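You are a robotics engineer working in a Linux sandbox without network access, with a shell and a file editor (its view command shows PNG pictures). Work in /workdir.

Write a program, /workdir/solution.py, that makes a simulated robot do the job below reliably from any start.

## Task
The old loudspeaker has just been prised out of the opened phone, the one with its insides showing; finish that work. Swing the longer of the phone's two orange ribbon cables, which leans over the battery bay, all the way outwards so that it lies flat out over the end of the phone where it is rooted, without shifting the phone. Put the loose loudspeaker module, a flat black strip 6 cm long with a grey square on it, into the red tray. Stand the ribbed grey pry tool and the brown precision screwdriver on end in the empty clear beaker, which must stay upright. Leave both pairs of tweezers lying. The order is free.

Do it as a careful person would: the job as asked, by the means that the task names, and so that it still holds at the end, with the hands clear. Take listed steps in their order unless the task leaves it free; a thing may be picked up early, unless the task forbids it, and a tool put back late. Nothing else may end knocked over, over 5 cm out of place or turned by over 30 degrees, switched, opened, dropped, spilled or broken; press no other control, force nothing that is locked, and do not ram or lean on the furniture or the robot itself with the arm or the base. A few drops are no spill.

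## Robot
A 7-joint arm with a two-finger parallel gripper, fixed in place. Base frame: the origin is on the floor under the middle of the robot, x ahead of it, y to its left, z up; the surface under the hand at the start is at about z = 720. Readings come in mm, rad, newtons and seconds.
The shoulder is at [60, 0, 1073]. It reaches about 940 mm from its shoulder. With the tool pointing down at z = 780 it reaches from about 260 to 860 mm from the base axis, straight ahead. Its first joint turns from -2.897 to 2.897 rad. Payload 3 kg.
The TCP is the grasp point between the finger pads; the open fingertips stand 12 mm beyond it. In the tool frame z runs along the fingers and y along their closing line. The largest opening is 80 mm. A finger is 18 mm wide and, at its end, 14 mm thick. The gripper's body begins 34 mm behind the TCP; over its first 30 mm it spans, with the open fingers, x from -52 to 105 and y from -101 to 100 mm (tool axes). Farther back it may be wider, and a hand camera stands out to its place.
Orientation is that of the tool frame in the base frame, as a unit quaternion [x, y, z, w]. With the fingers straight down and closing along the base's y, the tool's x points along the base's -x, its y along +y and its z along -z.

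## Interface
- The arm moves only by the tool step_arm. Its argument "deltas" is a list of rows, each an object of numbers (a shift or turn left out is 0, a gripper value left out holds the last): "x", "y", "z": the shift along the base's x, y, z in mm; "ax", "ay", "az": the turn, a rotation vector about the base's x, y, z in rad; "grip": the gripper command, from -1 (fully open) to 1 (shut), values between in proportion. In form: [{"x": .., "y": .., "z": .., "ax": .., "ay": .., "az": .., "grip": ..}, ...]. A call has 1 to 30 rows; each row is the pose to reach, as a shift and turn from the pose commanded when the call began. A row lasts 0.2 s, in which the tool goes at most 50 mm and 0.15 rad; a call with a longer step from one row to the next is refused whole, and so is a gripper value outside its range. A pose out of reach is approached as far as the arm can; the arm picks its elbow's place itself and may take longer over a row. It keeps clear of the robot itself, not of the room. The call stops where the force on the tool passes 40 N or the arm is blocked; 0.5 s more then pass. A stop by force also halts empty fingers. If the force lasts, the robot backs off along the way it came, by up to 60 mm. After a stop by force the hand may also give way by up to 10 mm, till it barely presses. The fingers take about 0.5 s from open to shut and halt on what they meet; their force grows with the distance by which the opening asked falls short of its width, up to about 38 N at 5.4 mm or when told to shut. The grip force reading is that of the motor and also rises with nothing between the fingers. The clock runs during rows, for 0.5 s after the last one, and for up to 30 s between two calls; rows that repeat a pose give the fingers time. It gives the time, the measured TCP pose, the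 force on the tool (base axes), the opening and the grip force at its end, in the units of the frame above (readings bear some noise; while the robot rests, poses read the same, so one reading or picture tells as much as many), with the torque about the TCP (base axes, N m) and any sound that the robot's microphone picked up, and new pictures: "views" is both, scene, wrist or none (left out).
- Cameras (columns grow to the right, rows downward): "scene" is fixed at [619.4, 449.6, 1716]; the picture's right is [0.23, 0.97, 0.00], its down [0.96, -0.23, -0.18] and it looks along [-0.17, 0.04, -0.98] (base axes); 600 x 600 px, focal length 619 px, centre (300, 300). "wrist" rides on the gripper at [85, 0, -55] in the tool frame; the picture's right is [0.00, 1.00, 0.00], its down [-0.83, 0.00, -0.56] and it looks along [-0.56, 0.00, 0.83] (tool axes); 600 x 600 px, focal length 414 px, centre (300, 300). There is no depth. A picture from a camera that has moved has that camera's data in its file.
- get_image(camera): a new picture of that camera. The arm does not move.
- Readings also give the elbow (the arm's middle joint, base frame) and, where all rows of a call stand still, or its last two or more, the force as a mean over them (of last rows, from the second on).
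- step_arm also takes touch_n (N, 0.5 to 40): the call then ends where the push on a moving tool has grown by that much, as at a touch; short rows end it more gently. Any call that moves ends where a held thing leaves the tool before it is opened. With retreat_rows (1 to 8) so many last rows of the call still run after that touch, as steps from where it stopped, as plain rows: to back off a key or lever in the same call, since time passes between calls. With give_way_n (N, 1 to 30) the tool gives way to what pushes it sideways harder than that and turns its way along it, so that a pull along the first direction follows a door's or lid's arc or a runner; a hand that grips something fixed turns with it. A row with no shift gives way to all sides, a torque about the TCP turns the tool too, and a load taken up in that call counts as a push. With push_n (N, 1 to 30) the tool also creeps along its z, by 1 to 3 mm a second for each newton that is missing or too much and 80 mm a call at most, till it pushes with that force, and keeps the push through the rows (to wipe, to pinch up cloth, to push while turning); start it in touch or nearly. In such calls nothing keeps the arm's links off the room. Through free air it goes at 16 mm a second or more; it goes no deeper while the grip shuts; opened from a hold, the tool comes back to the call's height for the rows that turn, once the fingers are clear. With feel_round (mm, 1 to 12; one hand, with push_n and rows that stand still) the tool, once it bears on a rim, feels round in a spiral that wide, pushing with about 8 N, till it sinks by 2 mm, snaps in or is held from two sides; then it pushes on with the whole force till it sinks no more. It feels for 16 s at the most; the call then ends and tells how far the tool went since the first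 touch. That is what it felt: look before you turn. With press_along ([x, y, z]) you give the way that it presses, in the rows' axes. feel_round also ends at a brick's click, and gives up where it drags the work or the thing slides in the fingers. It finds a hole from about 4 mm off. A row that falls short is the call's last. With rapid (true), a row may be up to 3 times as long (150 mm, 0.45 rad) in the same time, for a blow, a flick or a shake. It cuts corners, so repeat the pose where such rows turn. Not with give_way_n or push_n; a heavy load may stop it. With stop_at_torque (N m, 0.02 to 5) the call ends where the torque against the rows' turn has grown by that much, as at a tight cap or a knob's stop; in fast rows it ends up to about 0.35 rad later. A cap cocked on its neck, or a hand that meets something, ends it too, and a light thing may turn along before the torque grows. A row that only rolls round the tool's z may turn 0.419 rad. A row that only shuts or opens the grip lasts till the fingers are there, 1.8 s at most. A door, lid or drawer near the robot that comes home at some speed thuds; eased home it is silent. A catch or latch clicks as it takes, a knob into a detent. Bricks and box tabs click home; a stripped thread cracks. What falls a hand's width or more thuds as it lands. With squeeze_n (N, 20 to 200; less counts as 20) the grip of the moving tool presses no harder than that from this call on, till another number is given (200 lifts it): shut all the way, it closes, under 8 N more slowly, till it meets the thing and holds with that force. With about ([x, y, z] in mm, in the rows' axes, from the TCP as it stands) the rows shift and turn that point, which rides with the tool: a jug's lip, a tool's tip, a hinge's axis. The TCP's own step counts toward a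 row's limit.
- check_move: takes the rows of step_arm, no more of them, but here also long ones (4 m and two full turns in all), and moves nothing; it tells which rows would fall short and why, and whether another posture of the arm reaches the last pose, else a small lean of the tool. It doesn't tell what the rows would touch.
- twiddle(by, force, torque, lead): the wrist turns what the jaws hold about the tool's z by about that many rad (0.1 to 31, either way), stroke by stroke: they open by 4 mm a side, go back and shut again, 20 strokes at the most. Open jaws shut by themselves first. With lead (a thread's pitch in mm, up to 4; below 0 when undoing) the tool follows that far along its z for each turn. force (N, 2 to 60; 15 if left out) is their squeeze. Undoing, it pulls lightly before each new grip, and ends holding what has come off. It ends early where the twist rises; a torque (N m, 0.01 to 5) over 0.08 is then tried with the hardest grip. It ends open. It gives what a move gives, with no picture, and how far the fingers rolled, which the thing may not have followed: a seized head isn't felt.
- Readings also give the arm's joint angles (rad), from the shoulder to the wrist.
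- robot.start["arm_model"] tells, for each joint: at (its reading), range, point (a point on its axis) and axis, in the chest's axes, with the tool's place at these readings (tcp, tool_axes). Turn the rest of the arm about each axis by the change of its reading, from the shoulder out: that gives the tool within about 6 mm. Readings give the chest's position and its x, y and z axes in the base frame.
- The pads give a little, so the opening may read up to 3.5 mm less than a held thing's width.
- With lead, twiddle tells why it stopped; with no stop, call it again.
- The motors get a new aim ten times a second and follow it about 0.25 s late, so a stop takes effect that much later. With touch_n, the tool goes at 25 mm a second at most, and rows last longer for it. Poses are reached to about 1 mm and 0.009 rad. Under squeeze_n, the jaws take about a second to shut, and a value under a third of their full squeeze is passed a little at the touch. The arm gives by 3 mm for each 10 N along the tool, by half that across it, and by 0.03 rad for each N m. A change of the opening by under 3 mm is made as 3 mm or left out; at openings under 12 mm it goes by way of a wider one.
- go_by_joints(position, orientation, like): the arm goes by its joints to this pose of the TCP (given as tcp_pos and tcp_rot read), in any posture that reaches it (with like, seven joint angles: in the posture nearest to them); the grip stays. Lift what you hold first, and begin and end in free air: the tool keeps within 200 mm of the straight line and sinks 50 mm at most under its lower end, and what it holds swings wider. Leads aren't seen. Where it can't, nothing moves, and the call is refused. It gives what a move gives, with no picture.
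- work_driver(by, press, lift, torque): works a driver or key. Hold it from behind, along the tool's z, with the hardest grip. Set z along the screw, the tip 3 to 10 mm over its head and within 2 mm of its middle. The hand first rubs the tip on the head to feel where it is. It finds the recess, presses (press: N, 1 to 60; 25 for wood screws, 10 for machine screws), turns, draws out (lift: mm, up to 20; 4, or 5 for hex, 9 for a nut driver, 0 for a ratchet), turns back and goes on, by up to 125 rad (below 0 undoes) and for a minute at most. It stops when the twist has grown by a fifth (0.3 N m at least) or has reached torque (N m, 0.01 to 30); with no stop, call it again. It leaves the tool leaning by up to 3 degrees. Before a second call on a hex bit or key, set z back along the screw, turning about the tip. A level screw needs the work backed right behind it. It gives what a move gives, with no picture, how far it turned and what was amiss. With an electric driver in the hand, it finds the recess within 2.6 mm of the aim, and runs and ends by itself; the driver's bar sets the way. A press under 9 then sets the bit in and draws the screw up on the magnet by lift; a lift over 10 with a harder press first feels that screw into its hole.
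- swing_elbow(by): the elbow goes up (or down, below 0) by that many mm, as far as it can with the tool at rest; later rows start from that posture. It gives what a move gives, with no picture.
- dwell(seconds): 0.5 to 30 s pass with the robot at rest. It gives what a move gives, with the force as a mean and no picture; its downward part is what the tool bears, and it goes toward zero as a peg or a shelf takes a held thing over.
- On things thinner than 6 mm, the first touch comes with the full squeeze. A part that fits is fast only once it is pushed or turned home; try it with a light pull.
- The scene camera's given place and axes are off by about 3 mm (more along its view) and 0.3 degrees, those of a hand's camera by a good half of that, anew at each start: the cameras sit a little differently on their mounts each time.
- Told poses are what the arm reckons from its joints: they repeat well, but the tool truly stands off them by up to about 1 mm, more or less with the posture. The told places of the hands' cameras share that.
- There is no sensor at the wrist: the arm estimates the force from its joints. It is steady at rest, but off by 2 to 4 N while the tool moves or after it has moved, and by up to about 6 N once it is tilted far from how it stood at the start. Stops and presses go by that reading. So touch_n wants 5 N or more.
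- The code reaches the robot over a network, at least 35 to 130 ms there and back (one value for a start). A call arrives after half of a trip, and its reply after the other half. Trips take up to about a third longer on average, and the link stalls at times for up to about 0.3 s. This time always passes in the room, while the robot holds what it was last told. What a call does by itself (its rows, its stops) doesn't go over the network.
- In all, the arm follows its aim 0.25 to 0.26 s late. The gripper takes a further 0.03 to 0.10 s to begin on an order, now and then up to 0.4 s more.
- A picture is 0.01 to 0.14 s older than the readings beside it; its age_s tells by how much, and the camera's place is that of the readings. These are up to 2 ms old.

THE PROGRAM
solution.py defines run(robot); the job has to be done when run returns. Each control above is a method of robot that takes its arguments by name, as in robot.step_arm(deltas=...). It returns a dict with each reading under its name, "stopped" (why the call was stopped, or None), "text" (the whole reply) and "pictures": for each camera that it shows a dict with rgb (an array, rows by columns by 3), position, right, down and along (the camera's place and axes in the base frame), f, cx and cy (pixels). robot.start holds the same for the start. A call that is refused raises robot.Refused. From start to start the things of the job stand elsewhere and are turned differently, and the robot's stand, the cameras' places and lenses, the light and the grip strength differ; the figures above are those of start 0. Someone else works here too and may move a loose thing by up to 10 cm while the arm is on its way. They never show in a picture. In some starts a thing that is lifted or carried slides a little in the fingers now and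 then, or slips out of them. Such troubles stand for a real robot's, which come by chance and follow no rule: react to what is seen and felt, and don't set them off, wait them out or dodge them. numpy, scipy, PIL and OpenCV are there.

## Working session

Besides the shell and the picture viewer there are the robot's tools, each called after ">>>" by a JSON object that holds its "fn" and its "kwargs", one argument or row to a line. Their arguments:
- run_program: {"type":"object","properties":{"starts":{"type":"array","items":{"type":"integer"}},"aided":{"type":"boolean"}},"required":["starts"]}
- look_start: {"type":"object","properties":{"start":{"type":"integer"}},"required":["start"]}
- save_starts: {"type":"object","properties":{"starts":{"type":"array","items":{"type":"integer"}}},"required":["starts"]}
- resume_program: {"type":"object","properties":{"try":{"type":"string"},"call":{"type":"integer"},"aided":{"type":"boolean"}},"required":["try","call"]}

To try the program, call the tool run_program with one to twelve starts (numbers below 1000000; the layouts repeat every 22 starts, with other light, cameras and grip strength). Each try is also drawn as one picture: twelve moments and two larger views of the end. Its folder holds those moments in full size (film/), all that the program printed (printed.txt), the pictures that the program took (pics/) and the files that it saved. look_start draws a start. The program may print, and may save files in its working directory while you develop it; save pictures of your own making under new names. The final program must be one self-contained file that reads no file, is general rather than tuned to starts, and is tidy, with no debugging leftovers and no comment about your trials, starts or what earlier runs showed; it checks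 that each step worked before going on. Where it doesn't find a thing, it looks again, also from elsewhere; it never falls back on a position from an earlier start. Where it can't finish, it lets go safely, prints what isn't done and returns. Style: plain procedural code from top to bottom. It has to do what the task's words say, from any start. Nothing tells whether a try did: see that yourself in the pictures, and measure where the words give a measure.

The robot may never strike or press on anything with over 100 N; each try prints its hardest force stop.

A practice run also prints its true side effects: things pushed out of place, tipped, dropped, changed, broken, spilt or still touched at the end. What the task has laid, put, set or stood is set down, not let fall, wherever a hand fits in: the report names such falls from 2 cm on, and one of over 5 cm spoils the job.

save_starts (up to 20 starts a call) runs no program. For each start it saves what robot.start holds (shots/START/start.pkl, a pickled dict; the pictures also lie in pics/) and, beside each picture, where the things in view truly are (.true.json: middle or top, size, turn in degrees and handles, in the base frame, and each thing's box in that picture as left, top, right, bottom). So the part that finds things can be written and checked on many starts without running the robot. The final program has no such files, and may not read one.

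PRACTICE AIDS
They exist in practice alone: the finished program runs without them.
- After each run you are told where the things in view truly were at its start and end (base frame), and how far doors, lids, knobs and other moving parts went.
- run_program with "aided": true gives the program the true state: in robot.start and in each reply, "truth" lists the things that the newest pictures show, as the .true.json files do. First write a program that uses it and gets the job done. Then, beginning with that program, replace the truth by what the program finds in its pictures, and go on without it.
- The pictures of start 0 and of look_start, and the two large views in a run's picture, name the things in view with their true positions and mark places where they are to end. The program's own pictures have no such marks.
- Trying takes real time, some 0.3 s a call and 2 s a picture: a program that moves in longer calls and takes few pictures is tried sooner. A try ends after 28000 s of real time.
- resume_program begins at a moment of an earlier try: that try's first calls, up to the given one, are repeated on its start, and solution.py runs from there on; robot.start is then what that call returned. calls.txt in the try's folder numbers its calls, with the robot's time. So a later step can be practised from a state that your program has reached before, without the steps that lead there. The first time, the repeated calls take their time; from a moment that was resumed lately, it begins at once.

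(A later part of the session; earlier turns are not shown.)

```bash
cd /workdir; mkdir -p tmp; cat > tmp/ov.py <<'E'
import json,pickle,numpy as np,cv2
for s in range(40):
    t=json.load(open(f'shots/{s}/pics/000_scene.true.json'))['things']
    st=pickle.load(open(f'shots/{s}/start.pkl','rb'))
    d={x['name']:x for x in t}
    print(s,'tcp',st['tcp_pos'],'cam',st['pictures']['scene']['position'],st['pictures']['scene']['f'],st['pictures']['wrist']['f'],'chest',st['chest position'])
    for n in ['wide orange flat cable','old loudspeaker module','red job tray','ribbed pry tool','clear water beaker','precision screwdriver','small parts cabinet']:
        x=d.get(n)
        if x is None: print('   ',n,'MISSING');continue
        print('   ',n[:12],{k:v for k,v in x.items() if k not in('name','box','moves','shut_open')})
E
python3 tmp/ov.py | head -185
```

```text
0 tcp [492.6, 204.7, 1097.2] cam [ 619.4  449.6 1716. ] 619.0 414.5 chest [0.0, 0.1, 1073.0]
    wide orange  {'centre': [421.0, 450.0, 734.0], 'axis': [-0.99, -0.13, 0.0], 'pivot': [421.0, 433.0, 727.0], 'now': 158.0}
    old loudspea {'centre': [537.0, 500.0, 722.0], 'size': [21.0, 59.0, 3.0], 'yaw': -90.0, 'tilt': 0, 'foot_top_z': [720.0, 723.0]}
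    red job tray {'centre': [635.0, 330.0, 745.0], 'size': [190.0, 240.0, 50.0], 'yaw': -90.0, 'tilt': 0, 'foot_top_z': [720.0, 770.0]}
    ribbed pry t {'centre': [401.0, 685.0, 724.0], 'size': [160.0, 9.0, 9.0], 'yaw': 171.0, 'tilt': 0, 'foot_top_z': [720.0, 729.0]}
    clear water  {'centre': [624.0, 571.0, 778.0], 'size': [80.0, 78.0, 115.0], 'yaw': -81.0, 'tilt': 0, 'foot_top_z': [720.0, 835.0]}
    precision sc {'centre': [438.0, 644.0, 726.0], 'size': [109.0, 12.0, 12.0], 'yaw': -37.0, 'tilt': 1, 'foot_top_z': [719.0, 734.0]}
    small parts  {'centre': [595.0, 30.0, 798.0], 'size': [264.0, 140.0, 156.0], 'yaw': 90.0, 'tilt': 0, 'foot_top_z': [720.0, 876.0]}
1 tcp [419.4, -76.0, 1130.9] cam [ 533.4  158.2 1739.3] 745.3 414.5 chest [0.1, 0.1, 1073.0]
    wide orange  {'centre': [545.0, 20.0, 734.0], 'axis': [-0.79, 0.61, 0.0], 'pivot': [533.0, 9.0, 727.0], 'now': 158.0}
    old loudspea {'centre': [663.0, -26.0, 722.0], 'size': [21.0, 59.0, 3.0], 'yaw': -135.0, 'tilt': 0, 'foot_top_z': [720.0, 723.0]}
    red job tray {'centre': [590.0, -219.0, 745.0], 'size': [190.0, 240.0, 50.0], 'yaw': -47.0, 'tilt': 0, 'foot_top_z': [720.0, 770.0]}
    ribbed pry t {'centre': [697.0, 201.0, 724.0], 'size': [160.0, 9.0, 9.0], 'yaw': 126.0, 'tilt': 0, 'foot_top_z': [720.0, 729.0]}
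    clear water  {'centre': [762.0, -10.0, 778.0], 'size': [80.0, 78.0, 115.0], 'yaw': -85.0, 'tilt': 0, 'foot_top_z': [720.0, 835.0]}
    precision sc {'centre': [694.0, 145.0, 726.0], 'size': [109.0, 12.0, 12.0], 'yaw': -82.0, 'tilt': 1, 'foot_top_z': [719.0, 734.0]}
    small parts cabinet MISSING
2 tcp [277.8, 421.8, 1127.3] cam [ 556.5  116.3 1818. ] 634.8 414.5 chest [-0.0, 0.1, 1072.9]
    wide orange  {'centre': [421.0, 350.0, 734.0], 'axis': [-0.99, -0.13, 0.0], 'pivot': [421.0, 333.0, 727.0], 'now': 158.0}
    old loudspea {'centre': [537.0, 400.0, 722.0], 'size': [21.0, 59.0, 3.0], 'yaw': -90.0, 'tilt': 0, 'foot_top_z': [720.0, 723.0]}
    red job tray {'centre': [818.0, 195.0, 745.0], 'size': [190.0, 240.0, 50.0], 'yaw': 175.0, 'tilt': 0, 'foot_top_z': [720.0, 770.0]}
    ribbed pry t {'centre': [401.0, 585.0, 724.0], 'size': [160.0, 9.0, 9.0], 'yaw': 171.0, 'tilt': 0, 'foot_top_z': [720.0, 729.0]}
    clear water  {'centre': [643.0, 481.0, 778.0], 'size': [80.0, 78.0, 115.0], 'yaw': -167.0, 'tilt': 0, 'foot_top_z': [720.0, 835.0]}
    precision sc {'centre': [438.0, 544.0, 726.0], 'size': [109.0, 12.0, 12.0], 'yaw': -37.0, 'tilt': 1, 'foot_top_z': [719.0, 734.0]}
    small parts cabinet MISSING
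3 tcp [320.6, 417.6, 1139.9] cam [ 596.   460.3 1775.7] 563.5 414.5 chest [0.1, 0.1, 1072.9]
    wide orange  {'centre': [421.0, 500.0, 734.0], 'axis': [-0.99, -0.13, 0.0], 'pivot': [421.0, 483.0, 727.0], 'now': 158.0}
    old loudspea {'centre': [537.0, 550.0, 722.0], 'size': [21.0, 59.0, 3.0], 'yaw': -90.0, 'tilt': 0, 'foot_top_z': [720.0, 723.0]}
    red job tray {'centre': [657.0, 339.0, 745.0], 'size': [190.0, 240.0, 50.0], 'yaw': -94.0, 'tilt': 0, 'foot_top_z': [720.0, 770.0]}
    ribbed pry t {'centre': [401.0, 735.0, 724.0], 'size': [160.0, 9.0, 9.0], 'yaw': 171.0, 'tilt': 0, 'foot_top_z': [720.0, 729.0]}
    clear water  {'centre': [624.0, 589.0, 778.0], 'size': [80.0, 78.0, 115.0], 'yaw': 18.0, 'tilt': 0, 'foot_top_z': [720.0, 835.0]}
    precision sc {'centre': [439.0, 694.0, 726.0], 'size': [109.0, 12.0, 12.0], 'yaw': -37.0, 'tilt': 1, 'foot_top_z': [719.0, 734.0]}
    small parts cabinet MISSING
4 tcp [293.4, 476.5, 1122.9] cam [ 802.6  470.2 1724.8] 690.0 414.5 chest [-0.2, -0.1, 1073.1]
    wide orange  {'centre': [421.0, 400.0, 734.0], 'axis': [-0.99, -0.13, 0.0], 'pivot': [421.0, 383.0, 727.0], 'now': 158.0}
    old loudspea {'centre': [537.0, 450.0, 722.0], 'size': [21.0, 59.0, 3.0], 'yaw': -90.0, 'tilt': 0, 'foot_top_z': [720.0, 723.0]}
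    red job tray {'centre': [661.0, 235.0, 745.0], 'size': [190.0, 240.0, 50.0], 'yaw': 94.0, 'tilt': 0, 'foot_top_z': [720.0, 770.0]}
    ribbed pry t {'centre': [401.0, 635.0, 724.0], 'size': [160.0, 9.0, 9.0], 'yaw': 171.0, 'tilt': 0, 'foot_top_z': [720.0, 729.0]}
    clear water  {'centre': [627.0, 497.0, 778.0], 'size': [80.0, 78.0, 115.0], 'yaw': -66.0, 'tilt': 0, 'foot_top_z': [720.0, 835.0]}
    precision sc {'centre': [439.0, 594.0, 726.0], 'size': [109.0, 12.0, 12.0], 'yaw': -37.0, 'tilt': 1, 'foot_top_z': [719.0, 734.0]}
    small parts cabinet MISSING
5 tcp [274.6, 386.1, 1139.1] cam [ 611.9  387.1 1734.4] 567.6 414.5 chest [0.0, 0.1, 1072.9]
    wide orange  {'centre': [371.0, 450.0, 734.0], 'axis': [-0.99, -0.13, 0.0], 'pivot': [371.0, 433.0, 727.0], 'now': 158.0}
    old loudspea {'centre': [487.0, 500.0, 722.0], 'size': [21.0, 59.0, 3.0], 'yaw': -90.0, 'tilt': 0, 'foot_top_z': [720.0, 723.0]}
    red job tray {'centre': [585.0, 330.0, 745.0], 'size': [190.0, 240.0, 50.0], 'yaw': -90.0, 'tilt': 0, 'foot_top_z': [720.0, 770.0]}
    ribbed pry t {'centre': [351.0, 685.0, 724.0], 'size': [160.0, 9.0, 9.0], 'yaw': 171.0, 'tilt': 0, 'foot_top_z': [720.0, 729.0]}
    clear water  {'centre': [516.0, 551.0, 778.0], 'size': [80.0, 78.0, 115.0], 'yaw': -178.0, 'tilt': 0, 'foot_top_z': [720.0, 835.0]}
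    precision sc {'centre': [388.0, 644.0, 726.0], 'size': [109.0, 12.0, 12.0], 'yaw': -37.0, 'tilt': 1, 'foot_top_z': [719.0, 734.0]}
    small parts cabinet MISSING
6 tcp [471.9, 285.9, 1092.4] cam [ 784.6  657.3 1668.9] 684.4 414.5 chest [-0.0, 0.1, 1073.0]
    wide orange  {'centre': [471.0, 450.0, 734.0], 'axis': [-0.99, -0.13, 0.0], 'pivot': [471.0, 433.0, 727.0], 'now': 158.0}
    old loudspea {'centre': [587.0, 500.0, 722.0], 'size': [21.0, 59.0, 3.0], 'yaw': -90.0, 'tilt': 0, 'foot_top_z': [720.0, 723.0]}
    red job tray {'centre': [685.0, 330.0, 745.0], 'size': [190.0, 240.0, 50.0], 'yaw': -90.0, 'tilt': 0, 'foot_top_z': [720.0, 770.0]}
    ribbed pry t {'centre': [451.0, 685.0, 724.0], 'size': [160.0, 9.0, 9.0], 'yaw': 171.0, 'tilt': 0, 'foot_top_z': [720.0, 729.0]}
    clear water  {'centre': [665.0, 582.0, 778.0], 'size': [80.0, 78.0, 115.0], 'yaw': -103.0, 'tilt': 0, 'foot_top_z': [720.0, 835.0]}
    precision sc {'centre': [488.0, 644.0, 726.0], 'size': [109.0, 12.0, 12.0], 'yaw': -37.0, 'tilt': 1, 'foot_top_z': [719.0, 734.0]}
    small parts cabinet MISSING
7 tcp [358.9, 326.3, 1112.1] cam [ 724.5   70.3 1781. ] 523.4 414.5 chest [0.0, -0.2, 1073.0]
    wide orange  {'centre': [371.0, 400.0, 734.0], 'axis': [-0.99, -0.13, 0.0], 'pivot': [371.0, 383.0, 727.0], 'now': 158.0}
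    old loudspea {'centre': [487.0, 450.0, 722.0], 'size': [21.0, 59.0, 3.0], 'yaw': -90.0, 'tilt': 0, 'foot_top_z': [720.0, 723.0]}
    red job tray {'centre': [782.0, 188.0, 745.0], 'size': [190.0, 240.0, 50.0], 'yaw': 93.0, 'tilt': 0, 'foot_top_z': [720.0, 770.0]}
    ribbed pry t {'centre': [351.0, 635.0, 724.0], 'size': [160.0, 9.0, 9.0], 'yaw': 171.0, 'tilt': 0, 'foot_top_z': [720.0, 729.0]}
    clear water  {'centre': [585.0, 491.0, 778.0], 'size': [80.0, 78.0, 115.0], 'yaw': 61.0, 'tilt': 0, 'foot_top_z': [720.0, 835.0]}
    precision sc {'centre': [388.0, 594.0, 726.0], 'size': [109.0, 12.0, 12.0], 'yaw': -37.0, 'tilt': 1, 'foot_top_z': [719.0, 734.0]}
    small parts cabinet MISSING
8 tcp [333.5, 449.6, 1090.1] cam [ 809.3  171.5 1788.8] 488.8 414.5 chest [0.1, -0.0, 1073.0]
    wide orange  {'centre': [421.0, 400.0, 734.0], 'axis': [-0.99, -0.13, 0.0], 'pivot': [421.0, 383.0, 727.0], 'now': 158.0}
    old loudspea {'centre': [537.0, 450.0, 722.0], 'size': [21.0, 59.0, 3.0], 'yaw': -90.0, 'tilt': 0, 'foot_top_z': [720.0, 723.0]}
    red job tray {'centre': [823.0, 224.0, 745.0], 'size': [190.0, 240.0, 50.0], 'yaw': 74.0, 'tilt': 0, 'foot_top_z': [720.0, 770.0]}
    ribbed pry t {'centre': [401.0, 635.0, 724.0], 'size': [160.0, 9.0, 9.0], 'yaw': 171.0, 'tilt': 0, 'foot_top_z': [720.0, 729.0]}
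    clear water  {'centre': [640.0, 510.0, 778.0], 'size': [80.0, 78.0, 115.0], 'yaw': -90.0, 'tilt': 0, 'foot_top_z': [720.0, 835.0]}
    precision sc {'centre': [438.0, 594.0, 726.0], 'size': [109.0, 12.0, 12.0], 'yaw': -37.0, 'tilt': 1, 'foot_top_z': [719.0, 734.0]}
    small parts cabinet MISSING
9 tcp [375.5, 307.2, 1118.3] cam [ 758.7  -11.3 1872.1] 533.4 414.5 chest [-0.1, -0.1, 1073.0]
    wide orange  {'centre': [545.0, 91.0, 734.0], 'axis': [-0.79, 0.61, 0.0], 'pivot': [533.0, 80.0, 727.0], 'now': 158.0}
    old loudspea {'centre': [663.0, 45.0, 722.0], 'size': [21.0, 59.0, 3.0], 'yaw': -135.0, 'tilt': 0, 'foot_top_z': [720.0, 723.0]}
    red job tray {'centre': [702.0, -323.0, 745.0], 'size': [190.0, 240.0, 50.0], 'yaw': -117.0, 'tilt': 0, 'foot_top_z': [720.0, 770.0]}
    ribbed pry t {'centre': [697.0, 272.0, 724.0], 'size': [160.0, 9.0, 9.0], 'yaw': 126.0, 'tilt': 0, 'foot_top_z': [720.0, 729.0]}
    clear water  {'centre': [769.0, 60.0, 778.0], 'size': [80.0, 78.0, 115.0], 'yaw': -24.0, 'tilt': 0, 'foot_top_z': [720.0, 835.0]}
    precision sc {'centre': [694.0, 216.0, 726.0], 'size': [109.0, 12.0, 12.0], 'yaw': -82.0, 'tilt': 1, 'foot_top_z': [719.0, 734.0]}
    small parts cabinet MISSING
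10 tcp [504.8, 201.6, 1088.8] cam [ 889.   424.1 1776.2] 580.2 414.5 chest [0.1, 0.1, 1073.0]
    wide orange  {'centre': [371.0, 400.0, 734.0], 'axis': [-0.99, -0.13, 0.0], 'pivot': [371.0, 383.0, 727.0], 'now': 158.0}
    old loudspea {'centre': [487.0, 450.0, 722.0], 'size': [21.0, 59.0, 3.0], 'yaw': -90.0, 'tilt': 0, 'foot_top_z': [720.0, 723.0]}
    red job tray {'centre': [763.0, 138.0, 745.0], 'size': [190.0, 240.0, 50.0], 'yaw': 168.0, 'tilt': 0, 'foot_top_z': [720.0, 770.0]}
    ribbed pry t {'centre': [351.0, 635.0, 724.0], 'size': [160.0, 9.0, 9.0], 'yaw': 171.0, 'tilt': 0, 'foot_top_z': [720.0, 729.0]}
    clear water  {'centre': [591.0, 541.0, 778.0], 'size': [80.0, 78.0, 115.0], 'yaw': 86.0, 'tilt': 0, 'foot_top_z': [720.0, 835.0]}
    precision sc {'centre': [388.0, 594.0, 726.0], 'size': [109.0, 12.0, 12.0], 'yaw': -37.0, 'tilt': 1, 'foot_top_z': [719.0, 734.0]}
    small parts  {'centre': [545.0, -20.0, 798.0], 'size': [264.0, 140.0, 156.0], 'yaw': 90.0, 'tilt': 0, 'foot_top_z': [720.0, 876.0]}
11 tcp [392.6, 37.9, 1112.2] cam [ 769.3  503.7 1715.4] 693.9 414.5 chest [-0.1, 0.0, 1073.0]
    wide orange  {'centre': [471.0, 400.0, 734.0], 'axis': [-0.99, -0.13, 0.0], 'pivot': [471.0, 383.0, 727.0], 'now': 158.0}
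    old loudspea {'centre': [587.0, 450.0, 722.0], 'size': [21.0, 59.0, 3.0], 'yaw': -90.0, 'tilt': 0, 'foot_top_z': [720.0, 723.0]}
    red job tray {'centre': [685.0, 280.0, 745.0], 'size': [190.0, 240.0, 50.0], 'yaw': -90.0, 'tilt': 0, 'foot_top_z': [720.0, 770.0]}
    ribbed pry t {'centre': [451.0, 635.0, 724.0], 'size': [160.0, 9.0, 9.0], 'yaw': 171.0, 'tilt': 0, 'foot_top_z': [720.0, 729.0]}
    clear water  {'centre': [675.0, 487.0, 778.0], 'size': [80.0, 78.0, 115.0], 'yaw': 51.0, 'tilt': 0, 'foot_top_z': [720.0, 835.0]}
    precision sc {'centre': [489.0, 594.0, 726.0], 'size': [109.0, 12.0, 12.0], 'yaw': -37.0, 'tilt': 1, 'foot_top_z': [719.0, 734.0]}
    small parts  {'centre': [645.0, -20.0, 798.0], 'size': [264.0, 140.0, 156.0], 'yaw': 90.0, 'tilt': 0, 'foot_top_z': [720.0, 876.0]}
12 tcp [505.0, 184.4, 1115.3] cam [ 813.4  425.3 1711.8] 746.3 414.5 chest [0.0, 0.0, 1072.9]
    wide orange  {'centre': [421.0, 350.0, 734.0], 'axis': [-0.99, -0.13, 0.0], 'pivot': [421.0, 333.0, 727.0], 'now': 158.0}
    old loudspea {'centre': [537.0, 400.0, 722.0], 'size': [21.0, 59.0, 3.0], 'yaw': -90.0, 'tilt': 0, 'foot_top_z': [720.0, 723.0]}
    red job tray {'centre': [678.0, 234.0, 745.0], 'size': [190.0, 240.0, 50.0], 'yaw': -93.0, 'tilt': 0, 'foot_top_z': [720.0, 770.0]}
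    ribbed pry t {'centre': [401.0, 585.0, 724.0], 'size': [160.0, 9.0, 9.0], 'yaw': 171.0, 'tilt': 0, 'foot_top_z': [720.0, 729.0]}
    clear water  {'centre': [632.0, 484.0, 778.0], 'size': [80.0, 78.0, 115.0], 'yaw': -131.0, 'tilt': 0, 'foot_top_z': [720.0, 835.0]}
    precision sc {'centre': [438.0, 544.0, 726.0], 'size': [109.0, 12.0, 12.0], 'yaw': -37.0, 'tilt': 1, 'foot_top_z': [719.0, 734.0]}
    small parts  {'centre': [595.0, -70.0, 798.0], 'size': [264.0, 140.0, 156.0], 'yaw': 90.0, 'tilt': 0, 'foot_top_z': [720.0, 876.0]}
13 tcp [356.7, 234.0, 1154.2] cam [ 507.9  551.5 1784.5] 715.4 414.5 chest [-0.1, 0.2, 1072.9]
    wide orange  {'centre': [421.0, 350.0, 734.0], 'axis': [-0.99, -0.13, 0.0], 'pivot': [421.0, 333.0, 727.0], 'now': 158.0}
    old loudspea {'centre': [537.0, 400.0, 722.0], 'size': [21.0, 59.0, 3.0], 'yaw': -90.0, 'tilt': 0, 'foot_top_z': [720.0, 723.0]}
    red job tray {'centre': [675.0, 212.0, 745.0], 'size': [190.0, 240.0, 50.0], 'yaw': 84.0, 'tilt': 0, 'foot_top_z': [720.0, 770.0]}
    ribbed pry t {'centre': [401.0, 585.0, 724.0], 'size': [160.0, 9.0, 9.0], 'yaw': 171.0, 'tilt': 0, 'foot_top_z': [720.0, 729.0]}
    clear water  {'centre': [625.0, 388.0, 778.0], 'size': [80.0, 78.0, 115.0], 'yaw': 170.0, 'tilt': 0, 'foot_top_z': [720.0, 835.0]}
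    precision sc {'centre': [439.0, 544.0, 726.0], 'size': [109.0, 12.0, 12.0], 'yaw': -37.0, 'tilt': 1, 'foot_top_z': [719.0, 734.0]}
    small parts cabinet MISSING
14 tcp [93.4, 367.1, 1047.5] cam [ 352.4  649.2 1711.4] 635.2 414.5 chest [0.0, -0.1, 1072.8]
    wide orange  {'centre': [321.0, 500.0, 734.0], 'axis': [-0.99, -0.13, 0.0], 'pivot': [321.0, 483.0, 727.0], 'now': 158.0}
    old loudspea {'centre': [437.0, 550.0, 722.0], 'size': [21.0, 59.0, 3.0], 'yaw': -90.0, 'tilt': 0, 'foot_top_z': [720.0, 723.0]}
    red job tray {'centre': [560.0, 369.0, 745.0], 'size': [190.0, 240.0, 50.0], 'yaw': 85.0, 'tilt': 0, 'foot_top_z': [720.0, 770.0]}
    ribbed pry t {'centre': [301.0, 735.0, 724.0], 'size': [160.0, 9.0, 9.0], 'yaw': 171.0, 'tilt': 0, 'foot_top_z': [720.0, 729.0]}
    clear water  {'centre': [533.0, 586.0, 778.0], 'size': [80.0, 78.0, 115.0], 'yaw': -36.0, 'tilt': 0, 'foot_top_z': [720.0, 835.0]}
    precision sc {'centre': [338.0, 694.0, 726.0], 'size': [109.0, 12.0, 12.0], 'yaw': -37.0, 'tilt': 1, 'foot_top_z': [719.0, 734.0]}
    small parts cabinet MISSING
15 tcp [380.5, -31.9, 1105.6] cam [ 751.2  235.3 1704.1] 707.5 414.5 chest [-0.1, 0.0, 1072.9]
    wide orange  {'centre': [545.0, 91.0, 734.0], 'axis': [-0.79, 0.61, 0.0], 'pivot': [533.0, 80.0, 727.0], 'now': 158.0}
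    old loudspea {'centre': [663.0, 45.0, 722.0], 'size': [21.0, 59.0, 3.0], 'yaw': -135.0, 'tilt': 0, 'foot_top_z': [720.0, 723.0]}
    red job tray {'centre': [612.0, -145.0, 745.0], 'size': [190.0, 240.0, 50.0], 'yaw': -135.0, 'tilt': 0, 'foot_top_z': [720.0, 770.0]}
    ribbed pry t {'centre': [697.0, 272.0, 724.0], 'size': [160.0, 9.0, 9.0], 'yaw': 126.0, 'tilt': 0, 'foot_top_z': [720.0, 729.0]}
    clear water  {'centre': [925.0, 64.0, 778.0], 'size': [80.0, 78.0, 115.0], 'yaw': 136.0, 'tilt': 0, 'foot_top_z': [720.0, 835.0]}
    precision sc {'centre': [694.0, 216.0, 726.0], 'size': [109.0, 12.0, 12.0], 'yaw': -82.0, 'tilt': 1, 'foot_top_z': [719.0, 734.0]}
    small parts  {'centre': [371.0, -329.0, 798.0], 'size': [264.0, 140.0, 156.0], 'yaw': 45.0, 'tilt': 0, 'foot_top_z': [720.0, 876.0]}
16 tcp [392.0, 244.7, 1145.8] cam [ 824.9  580.5 1772.4] 678.0 414.5 chest [0.2, 0.1, 1073.1]
    wide orange  {'centre': [321.0, 500.0, 734.0], 'axis': [-0.99, -0.13, 0.0], 'pivot': [321.0, 483.0, 727.0], 'now': 158.0}
    old loudspea {'centre': [437.0, 550.0, 722.0], 'size': [21.0, 59.0, 3.0], 'yaw': -90.0, 'tilt': 0, 'foot_top_z': [720.0, 723.0]}
    red job tray {'centre': [715.0, 346.0, 745.0], 'size': [190.0, 240.0, 50.0], 'yaw': 81.0, 'tilt': 0, 'foot_top_z': [720.0, 770.0]}
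    ribbed pry t {'centre': [301.0, 735.0, 724.0], 'size': [160.0, 9.0, 9.0], 'yaw': 171.0, 'tilt': 0, 'foot_top_z': [720.0, 729.0]}
    clear water  {'centre': [532.0, 593.0, 778.0], 'size': [80.0, 78.0, 115.0], 'yaw': 154.0, 'tilt': 0, 'foot_top_z': [720.0, 835.0]}
    precision sc {'centre': [339.0, 694.0, 726.0], 'size': [109.0, 12.0, 12.0], 'yaw': -37.0, 'tilt': 1, 'foot_top_z': [719.0, 734.0]}
    small parts  {'centre': [495.0, 80.0, 798.0], 'size': [264.0, 140.0, 156.0], 'yaw': 90.0, 'tilt': 0, 'foot_top_z': [720.0, 876.0]}
17 tcp [381.2, 318.6, 1138.6] cam [ 650.7  531.5 1843.1] 597.9 414.5 chest [-0.1, -0.1, 1073.1]
    wide orange  {'centre': [421.0, 450.0, 734.0], 'axis': [-0.99, -0.13, 0.0], 'pivot': [421.0, 433.0, 727.0], 'now': 158.0}
    old loudspea {'centre': [537.0, 500.0, 722.0], 'size': [21.0, 59.0, 3.0], 'yaw': -90.0, 'tilt': 0, 'foot_top_z': [720.0, 723.0]}
    red job tray {'centre': [826.0, 291.0, 745.0], 'size': [190.0, 240.0, 50.0], 'yaw': 97.0, 'tilt': 0, 'foot_top_z': [720.0, 770.0]}
    ribbed pry t {'centre': [401.0, 685.0, 724.0], 'size': [160.0, 9.0, 9.0], 'yaw': 171.0, 'tilt': 0, 'foot_top_z': [720.0, 729.0]}
    clear water  {'centre': [650.0, 583.0, 778.0], 'size': [80.0, 78.0, 115.0], 'yaw': -177.0, 'tilt': 0, 'foot_top_z': [720.0, 835.0]}
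    precision sc {'centre': [439.0, 644.0, 726.0], 'size': [109.0, 12.0, 12.0], 'yaw': -37.0, 'tilt': 1, 'foot_top_z': [719.0, 734.0]}
    small parts cabinet MISSING
18 tcp [401.6, 86.9, 1058.3] cam [ 808.8  255.6 2072.9] 824.2 414.5 chest [-0.2, -0.1, 1072.9]
    wide orange  {'centre': [521.0, 450.0, 734.0], 'axis': [-0.99, -0.13, 0.0], 'pivot': [521.0, 433.0, 727.0], 'now': 158.0}
    old loudspea {'centre': [637.0, 500.0, 722.0], 'size': [21.0, 59.0, 3.0], 'yaw': -90.0, 'tilt': 0, 'foot_top_z': [720.0, 723.0]}
    red job tray {'centre': [771.0, 325.0, 745.0], 'size': [190.0, 240.0, 50.0], 'yaw': 94.0, 'tilt': 0, 'foot_top_z': [720.0, 770.0]}
    ribbed pry t {'centre': [501.0, 685.0, 724.0], 'size': [160.0, 9.0, 9.0], 'yaw': 171.0, 'tilt': 0, 'foot_top_z': [720.0, 729.0]}
    clear water  {'centre': [695.0, 588.0, 778.0], 'size': [80.0, 78.0, 115.0], 'yaw': -165.0, 'tilt': 0, 'foot_top_z': [720.0, 835.0]}
    precision sc {'centre': [538.0, 644.0, 726.0], 'size': [109.0, 12.0, 12.0], 'yaw': -37.0, 'tilt': 1, 'foot_top_z': [719.0, 734.0]}
    small parts  {'centre': [695.0, 30.0, 798.0], 'size': [264.0, 140.0, 156.0], 'yaw': 90.0, 'tilt': 0, 'foot_top_z': [720.0, 876.0]}
19 tcp [353.7, 198.7, 1115.2] cam [ 839.3  482.4 1776.6] 628.0 414.5 chest [0.1, 0.0, 1072.9]
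    wide orange  {'centre': [471.0, 350.0, 734.0], 'axis': [-0.99, -0.13, 0.0], 'pivot': [471.0, 333.0, 727.0], 'now': 158.0}
    old loudspea {'centre': [587.0, 400.0, 722.0], 'size': [21.0, 59.0, 3.0], 'yaw': -90.0, 'tilt': 0, 'foot_top_z': [720.0, 723.0]}
    red job tray {'centre': [810.0, 219.0, 745.0], 'size': [190.0, 240.0, 50.0], 'yaw': -101.0, 'tilt': 0, 'foot_top_z': [720.0, 770.0]}
    ribbed pry t {'centre': [451.0, 585.0, 724.0], 'size': [160.0, 9.0, 9.0], 'yaw': 171.0, 'tilt': 0, 'foot_top_z': [720.0, 729.0]}
    clear water  {'centre': [676.0, 446.0, 778.0], 'size': [80.0, 78.0, 115.0], 'yaw': 156.0, 'tilt': 0, 'foot_top_z': [720.0, 835.0]}
    precision sc {'centre': [488.0, 544.0, 726.0], 'size': [109.0, 12.0, 12.0], 'yaw': -37.0, 'tilt': 1, 'foot_top_z': [719.0, 734.0]}
    small parts cabinet MISSING
20 tcp [394.4, 249.0, 1104.8] cam [ 328.2  550.9 1886.5] 532.4 414.5 chest [0.1, -0.1, 1072.9]
    wide orange  {'centre': [298.0, 369.0, 734.0], 'axis': [-0.61, -0.79, 0.0], 'pivot': [309.0, 356.0, 727.0], 'now': 158.0}
    old loudspea {'centre': [344.0, 486.0, 722.0], 'size': [21.0, 59.0, 3.0], 'yaw': -45.0, 'tilt': 0, 'foot_top_z': [720.0, 723.0]}
    red job tray {'centre': [701.0, 542.0, 745.0], 'size': [190.0, 240.0, 50.0], 'yaw': -141.0, 'tilt': 0, 'foot_top_z': [720.0, 770.0]}
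    ribbed pry t {'centre': [117.0, 521.0, 724.0], 'size': [160.0, 9.0, 9.0], 'yaw': -144.0, 'tilt': 0, 'foot_top_z': [720.0, 729.0]}
    clear water  {'centre': [287.0, 806.0, 778.0], 'size': [80.0, 78.0, 115.0], 'yaw': 28.0, 'tilt': 0, 'foot_top_z': [720.0, 835.0]}
    precision sc {'centre': [173.0, 518.0, 726.0], 'size': [109.0, 12.0, 12.0], 'yaw': 8.0, 'tilt': 1, 'foot_top_z': [719.0, 734.0]}
    small parts cabinet MISSING
21 tcp [230.9, 452.6, 1082.5] cam [ 656.3  566.  1775.3] 646.0 414.5 chest [-0.1, 0.0, 1073.1]
    wide orange  {'centre': [471.0, 500.0, 734.0], 'axis': [-0.99, -0.13, 0.0], 'pivot': [471.0, 483.0, 727.0], 'now': 158.0}
    old loudspea {'centre': [587.0, 550.0, 722.0], 'size': [21.0, 59.0, 3.0], 'yaw': -90.0, 'tilt': 0, 'foot_top_z': [720.0, 723.0]}
    red job tray {'centre': [758.0, 351.0, 745.0], 'size': [190.0, 240.0, 50.0], 'yaw': 96.0, 'tilt': 0, 'foot_top_z': [720.0, 770.0]}
    ribbed pry t {'centre': [451.0, 735.0, 724.0], 'size': [160.0, 9.0, 9.0], 'yaw': 171.0, 'tilt': 0, 'foot_top_z': [720.0, 729.0]}
    clear water  {'centre': [680.0, 574.0, 778.0], 'size': [80.0, 78.0, 115.0], 'yaw': -17.0, 'tilt': 0, 'foot_top_z': [720.0, 835.0]}
    precision sc {'centre': [489.0, 694.0, 726.0], 'size': [109.0, 12.0, 12.0], 'yaw': -37.0, 'tilt': 1, 'foot_top_z': [719.0, 734.0]}
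    small parts cabinet MISSING
22 tcp [318.2, 421.4, 1132.5] cam [ 818.4  499.6 1687.8] 783.9 414.5 chest [0.1, -0.0, 1072.8]
    wide orange  {'centre': [421.0, 450.0, 734.0], 'axis': [-0.99, -0.13, 0.0], 'pivot': [421.0, 433.0, 727.0], 'now': 158.0}
    old loudspea {'centre': [537.0, 500.0, 722.0], 'size': [21.0, 59.0, 3.0], 'yaw': -90.0, 'tilt': 0, 'foot_top_z': [720.0, 723.0]}
    red job tray {'centre': [635.0, 330.0, 745.0], 'size': [190.0, 240.0, 50.0], 'yaw': -90.0, 'tilt': 0, 'foot_top_z': [720.0, 770.0]}
    ribbed pry t {'centre': [401.0, 685.0, 724.0], 'size': [160.0, 9.0, 9.0], 'yaw': 171.0, 'tilt': 0, 'foot_top_z': [720.0, 729.0]}
    clear water  {'centre': [624.0, 571.0, 778.0], 'size': [80.0, 78.0, 115.0], 'yaw': -81.0, 'tilt': 0, 'foot_top_z': [720.0, 835.0]}
    precision sc {'centre': [439.0, 644.0, 726.0], 'size': [109.0, 12.0, 12.0], 'yaw': -37.0, 'tilt': 1, 'foot_top_z': [719.0, 734.0]}
    small parts cabinet MISSING
23 tcp [461.7, 196.4, 1110.1] cam [ 764.   -31.4 1727.4] 687.9 414.5 chest [-0.1, -0.0, 1073.1]Traceback (most recent call last):
  File "/workdir/tmp/ov.py", line 10, in <module>
    print('   ',n[:12],{k:v for k,v in x.items() if k not in('name','box','moves','shut_open')})
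    ~~~~~^^^^^^^^^^^^^^^^^^^^^^^^^^^^^^^^^^^^^^^^^^^^^^^^^^^^^^^^^^^^^^^^^^^^^^^^^^^^^^^^^^^^^^^
BrokenPipeError: [Errno 32] Broken pipe
```

```bash
cd /workdir; cat > tmp/mont.py <<'E'
import pickle,numpy as np,cv2
for g in range(6):
    ims=[]
    for s in range(g*4,g*4+4):
        st=pickle.load(open(f'shots/{s}/start.pkl','rb'))
        im=st['pictures']['scene']['rgb'][:,:,::-1].copy()
        cv2.putText(im,str(s),(10,30),0,1,(0,255,0),2)
        ims.append(im)
    cv2.imwrite(f'tmp/m{g}.png',np.vstack([np.hstack(ims[:2]),np.hstack(ims[2:])]))
E
python3 tmp/mont.py
```

```text
(no output)
```

View /workdir/tmp/m0.png

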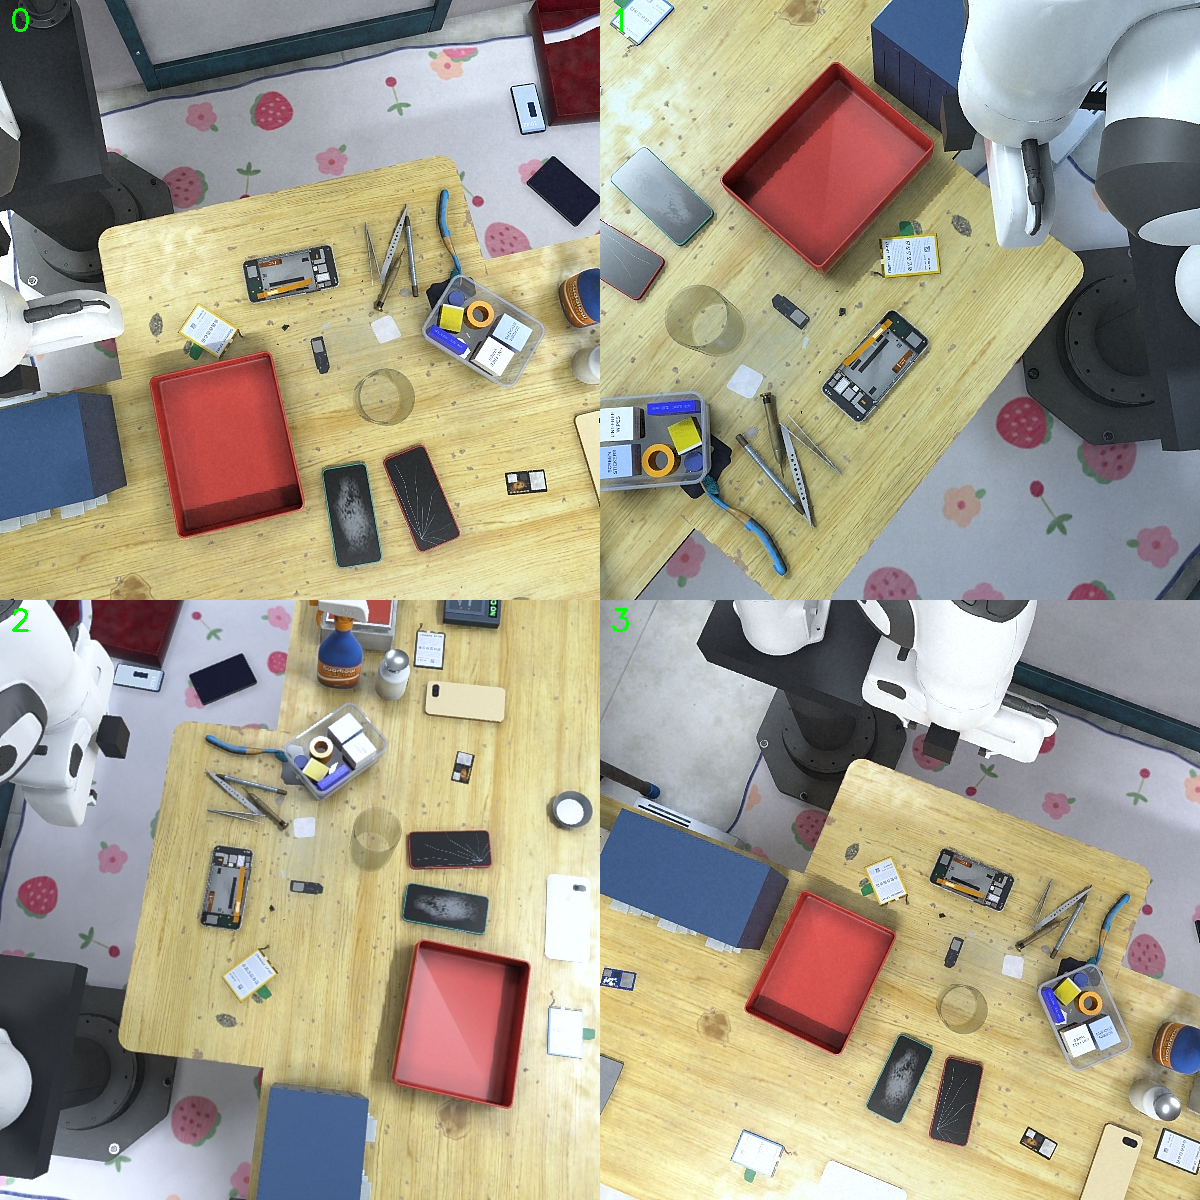

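View /workdir/tmp/m1.png

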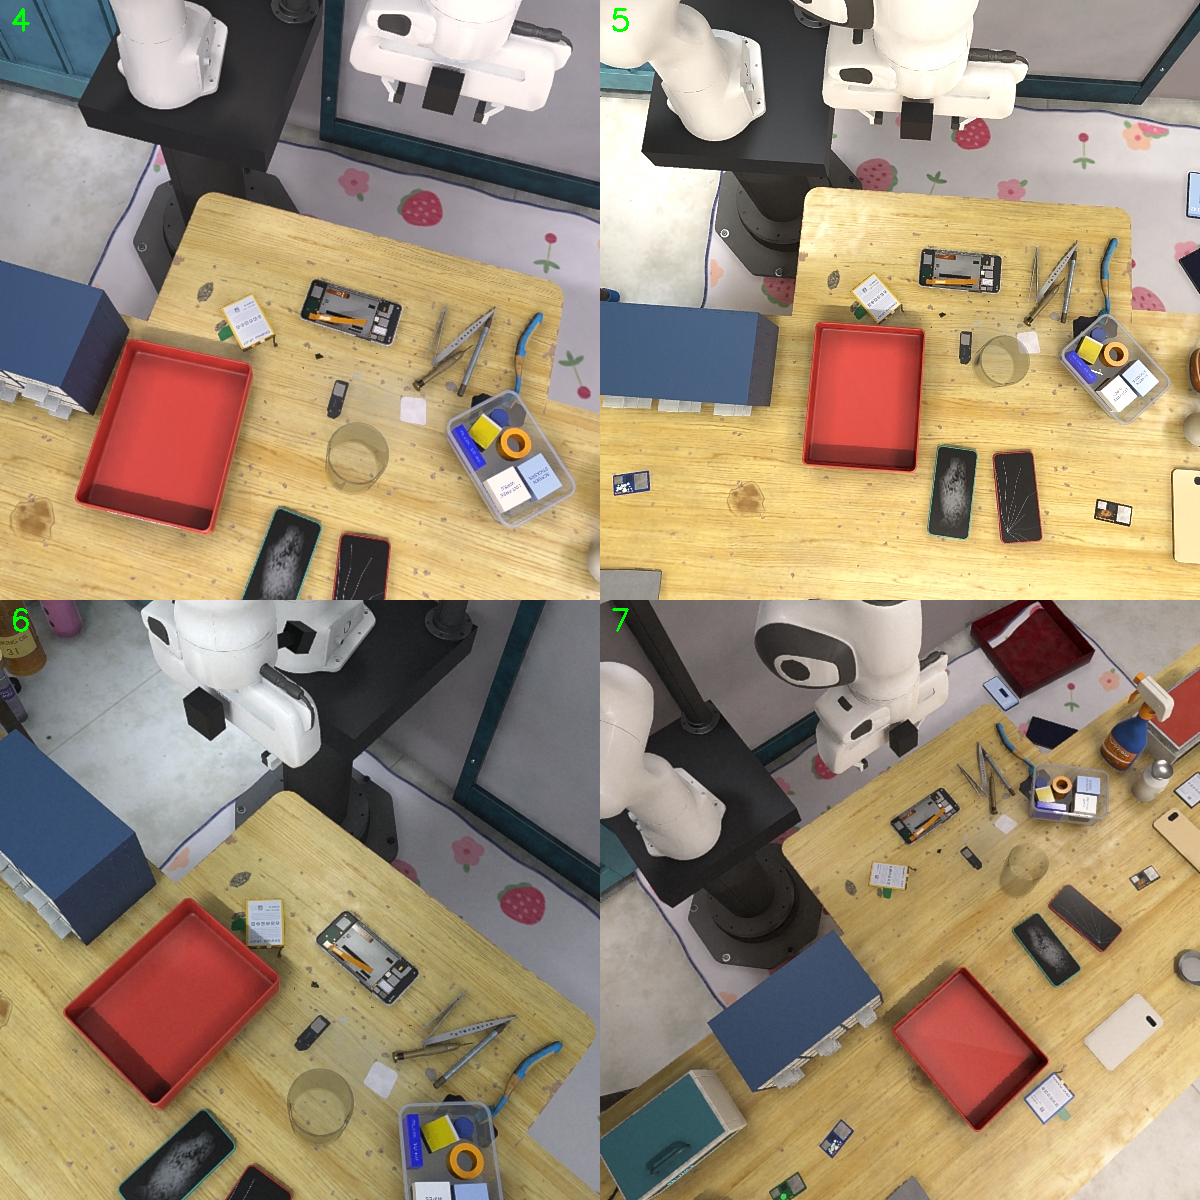

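View /workdir/tmp/m3.png

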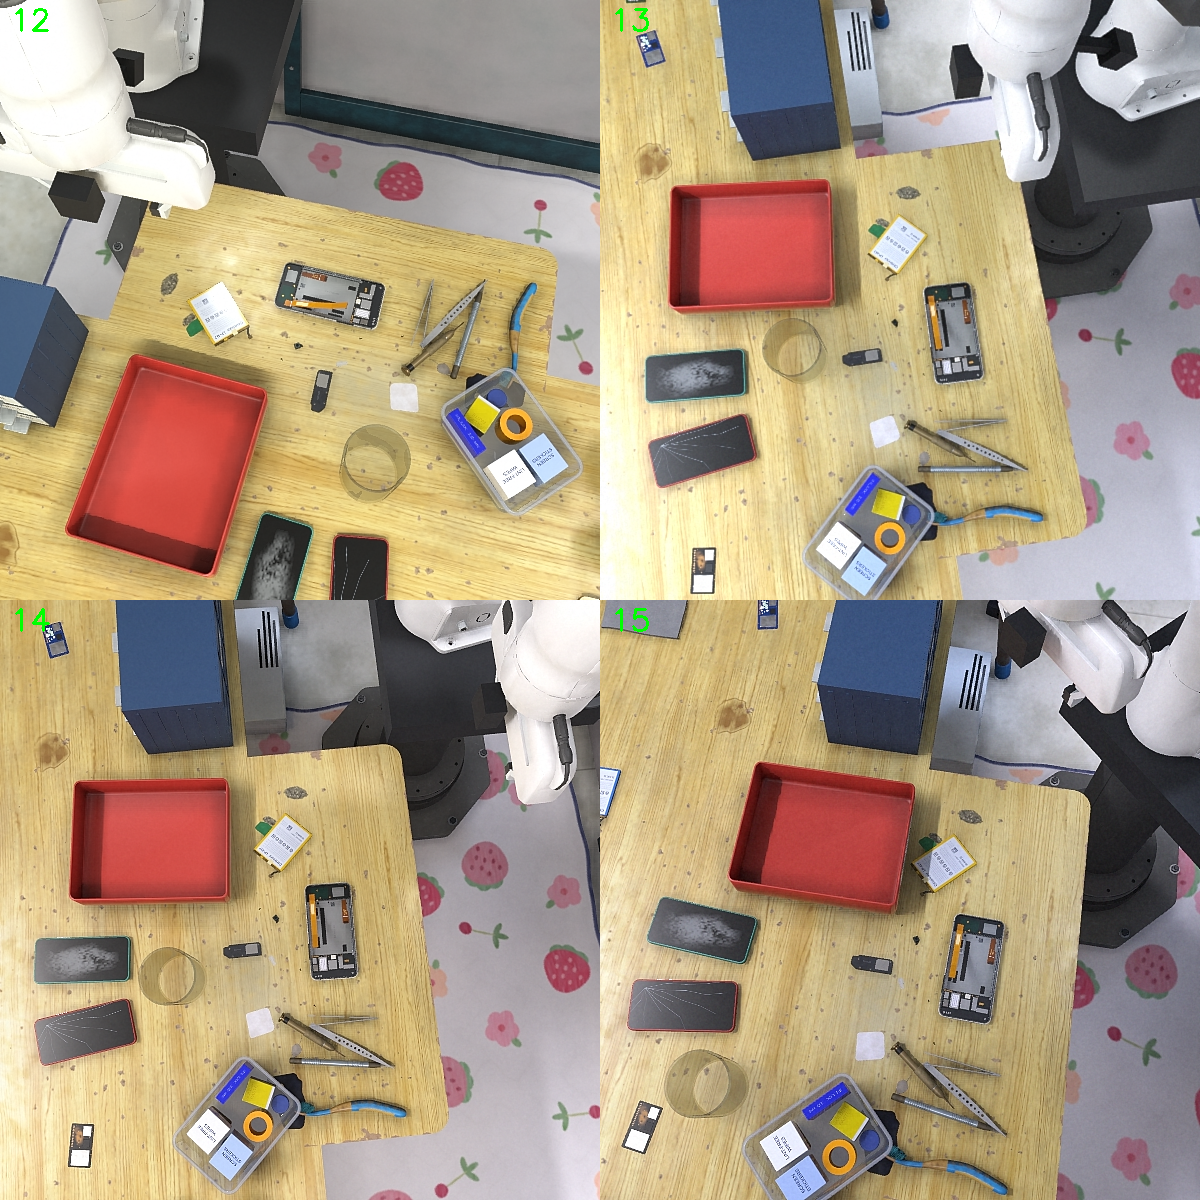

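```bash
cd /workdir; cat > tmp/ov2.py <<'E'
import json,pickle,numpy as np,cv2
for s in range(40):
    t=json.load(open(f'shots/{s}/pics/000_scene.true.json'))['things']
    st=pickle.load(open(f'shots/{s}/start.pkl','rb'))
    d={x['name']:x for x in t}
    o=[]
    for n in ['wide orange flat cable','old loudspeaker module','red job tray','ribbed pry tool','clear water beaker','precision screwdriver']:
        x=d.get(n)
        if x is None: o.append(n[:5]+' MISSING');continue
        o.append('%s %d,%d,%s'%(n[:3],x['centre'][0],x['centre'][1],x.get('yaw','')))
    print(s,' | '.join(o), 'r_beaker %d'%np.hypot(*d['clear water beaker']['centre'][:2]))
E
python3 tmp/ov2.py
```

```text
0 wid 421,450, | old 537,500,-90.0 | red 635,330,-90.0 | rib 401,685,171.0 | cle 624,571,-81.0 | pre 438,644,-37.0 r_beaker 845
1 wid 545,20, | old 663,-26,-135.0 | red 590,-219,-47.0 | rib 697,201,126.0 | cle 762,-10,-85.0 | pre 694,145,-82.0 r_beaker 762
2 wid 421,350, | old 537,400,-90.0 | red 818,195,175.0 | rib 401,585,171.0 | cle 643,481,-167.0 | pre 438,544,-37.0 r_beaker 803
3 wid 421,500, | old 537,550,-90.0 | red 657,339,-94.0 | rib 401,735,171.0 | cle 624,589,18.0 | pre 439,694,-37.0 r_beaker 858
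4 wid 421,400, | old 537,450,-90.0 | red 661,235,94.0 | rib 401,635,171.0 | cle 627,497,-66.0 | pre 439,594,-37.0 r_beaker 800
5 wid 371,450, | old 487,500,-90.0 | red 585,330,-90.0 | rib 351,685,171.0 | cle 516,551,-178.0 | pre 388,644,-37.0 r_beaker 754
6 wid 471,450, | old 587,500,-90.0 | red 685,330,-90.0 | rib 451,685,171.0 | cle 665,582,-103.0 | pre 488,644,-37.0 r_beaker 883
7 wid 371,400, | old 487,450,-90.0 | red 782,188,93.0 | rib 351,635,171.0 | cle 585,491,61.0 | pre 388,594,-37.0 r_beaker 763
8 wid 421,400, | old 537,450,-90.0 | red 823,224,74.0 | rib 401,635,171.0 | cle 640,510,-90.0 | pre 438,594,-37.0 r_beaker 818
9 wid 545,91, | old 663,45,-135.0 | red 702,-323,-117.0 | rib 697,272,126.0 | cle 769,60,-24.0 | pre 694,216,-82.0 r_beaker 771
10 wid 371,400, | old 487,450,-90.0 | red 763,138,168.0 | rib 351,635,171.0 | cle 591,541,86.0 | pre 388,594,-37.0 r_beaker 801
11 wid 471,400, | old 587,450,-90.0 | red 685,280,-90.0 | rib 451,635,171.0 | cle 675,487,51.0 | pre 489,594,-37.0 r_beaker 832
12 wid 421,350, | old 537,400,-90.0 | red 678,234,-93.0 | rib 401,585,171.0 | cle 632,484,-131.0 | pre 438,544,-37.0 r_beaker 796
13 wid 421,350, | old 537,400,-90.0 | red 675,212,84.0 | rib 401,585,171.0 | cle 625,388,170.0 | pre 439,544,-37.0 r_beaker 735
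14 wid 321,500, | old 437,550,-90.0 | red 560,369,85.0 | rib 301,735,171.0 | cle 533,586,-36.0 | pre 338,694,-37.0 r_beaker 792
15 wid 545,91, | old 663,45,-135.0 | red 612,-145,-135.0 | rib 697,272,126.0 | cle 925,64,136.0 | pre 694,216,-82.0 r_beaker 927
16 wid 321,500, | old 437,550,-90.0 | red 715,346,81.0 | rib 301,735,171.0 | cle 532,593,154.0 | pre 339,694,-37.0 r_beaker 796
17 wid 421,450, | old 537,500,-90.0 | red 826,291,97.0 | rib 401,685,171.0 | cle 650,583,-177.0 | pre 439,644,-37.0 r_beaker 873
18 wid 521,450, | old 637,500,-90.0 | red 771,325,94.0 | rib 501,685,171.0 | cle 695,588,-165.0 | pre 538,644,-37.0 r_beaker 910
19 wid 471,350, | old 587,400,-90.0 | red 810,219,-101.0 | rib 451,585,171.0 | cle 676,446,156.0 | pre 488,544,-37.0 r_beaker 809
20 wid 298,369, | old 344,486,-45.0 | red 701,542,-141.0 | rib 117,521,-144.0 | cle 287,806,28.0 | pre 173,518,8.0 r_beaker 855
21 wid 471,500, | old 587,550,-90.0 | red 758,351,96.0 | rib 451,735,171.0 | cle 680,574,-17.0 | pre 489,694,-37.0 r_beaker 889
22 wid 421,450, | old 537,500,-90.0 | red 635,330,-90.0 | rib 401,685,171.0 | cle 624,571,-81.0 | pre 439,644,-37.0 r_beaker 845
23 wid 545,20, | old 663,-26,-135.0 | red 590,-219,-47.0 | rib 697,201,126.0 | cle 762,-10,-85.0 | pre 694,145,-82.0 r_beaker 762
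24 wid 421,350, | old 537,400,-90.0 | red 818,195,175.0 | rib 401,585,171.0 | cle 643,481,-167.0 | pre 439,544,-37.0 r_beaker 803
25 wid 421,500, | old 537,550,-90.0 | red 657,339,-94.0 | rib 401,735,171.0 | cle 624,589,18.0 | pre 438,694,-37.0 r_beaker 858
26 wid 421,400, | old 537,450,-90.0 | red 661,235,94.0 | rib 401,635,171.0 | cle 627,497,-66.0 | pre 439,594,-37.0 r_beaker 800
27 wid 371,450, | old 487,500,-90.0 | red 585,330,-90.0 | rib 351,685,171.0 | cle 516,551,-178.0 | pre 389,644,-37.0 r_beaker 754
28 wid 471,450, | old 587,500,-90.0 | red 685,330,-90.0 | rib 451,685,171.0 | cle 665,582,-103.0 | pre 488,644,-37.0 r_beaker 883
29 wid 371,400, | old 487,450,-90.0 | red 782,188,93.0 | rib 351,635,171.0 | cle 585,491,61.0 | pre 389,594,-37.0 r_beaker 763
30 wid 421,400, | old 537,450,-90.0 | red 823,224,74.0 | rib 401,635,171.0 | cle 640,510,-90.0 | pre 438,594,-37.0 r_beaker 818
31 wid 545,91, | old 663,45,-135.0 | red 702,-323,-117.0 | rib 697,272,126.0 | cle 769,60,-24.0 | pre 694,216,-82.0 r_beaker 771
32 wid 371,400, | old 487,450,-90.0 | red 763,138,168.0 | rib 351,635,171.0 | cle 591,541,86.0 | pre 389,594,-37.0 r_beaker 801
33 wid 471,400, | old 587,450,-90.0 | red 685,280,-90.0 | rib 451,635,171.0 | cle 675,487,51.0 | pre 489,594,-37.0 r_beaker 832
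34 wid 421,350, | old 537,400,-90.0 | red 678,234,-93.0 | rib 401,585,171.0 | cle 632,484,-132.0 | pre 439,544,-37.0 r_beaker 796
35 wid 421,350, | old 537,400,-90.0 | red 675,212,84.0 | rib 401,585,171.0 | cle 625,388,170.0 | pre 439,544,-37.0 r_beaker 735
36 wid 321,500, | old 437,550,-90.0 | red 560,369,85.0 | rib 301,735,171.0 | cle 533,586,-36.0 | pre 338,694,-37.0 r_beaker 792
37 wid 545,91, | old 663,45,-135.0 | red 612,-145,-135.0 | rib 697,272,126.0 | cle 925,64,136.0 | pre 694,216,-82.0 r_beaker 927
38 wid 321,500, | old 437,550,-90.0 | red 715,346,81.0 | rib 301,735,171.0 | cle 532,593,155.0 | pre 338,694,-37.0 r_beaker 796
39 wid 421,450, | old 537,500,-90.0 | red 826,291,97.0 | rib 401,685,171.0 | cle 650,583,-177.0 | pre 439,644,-37.0 r_beaker 873
```

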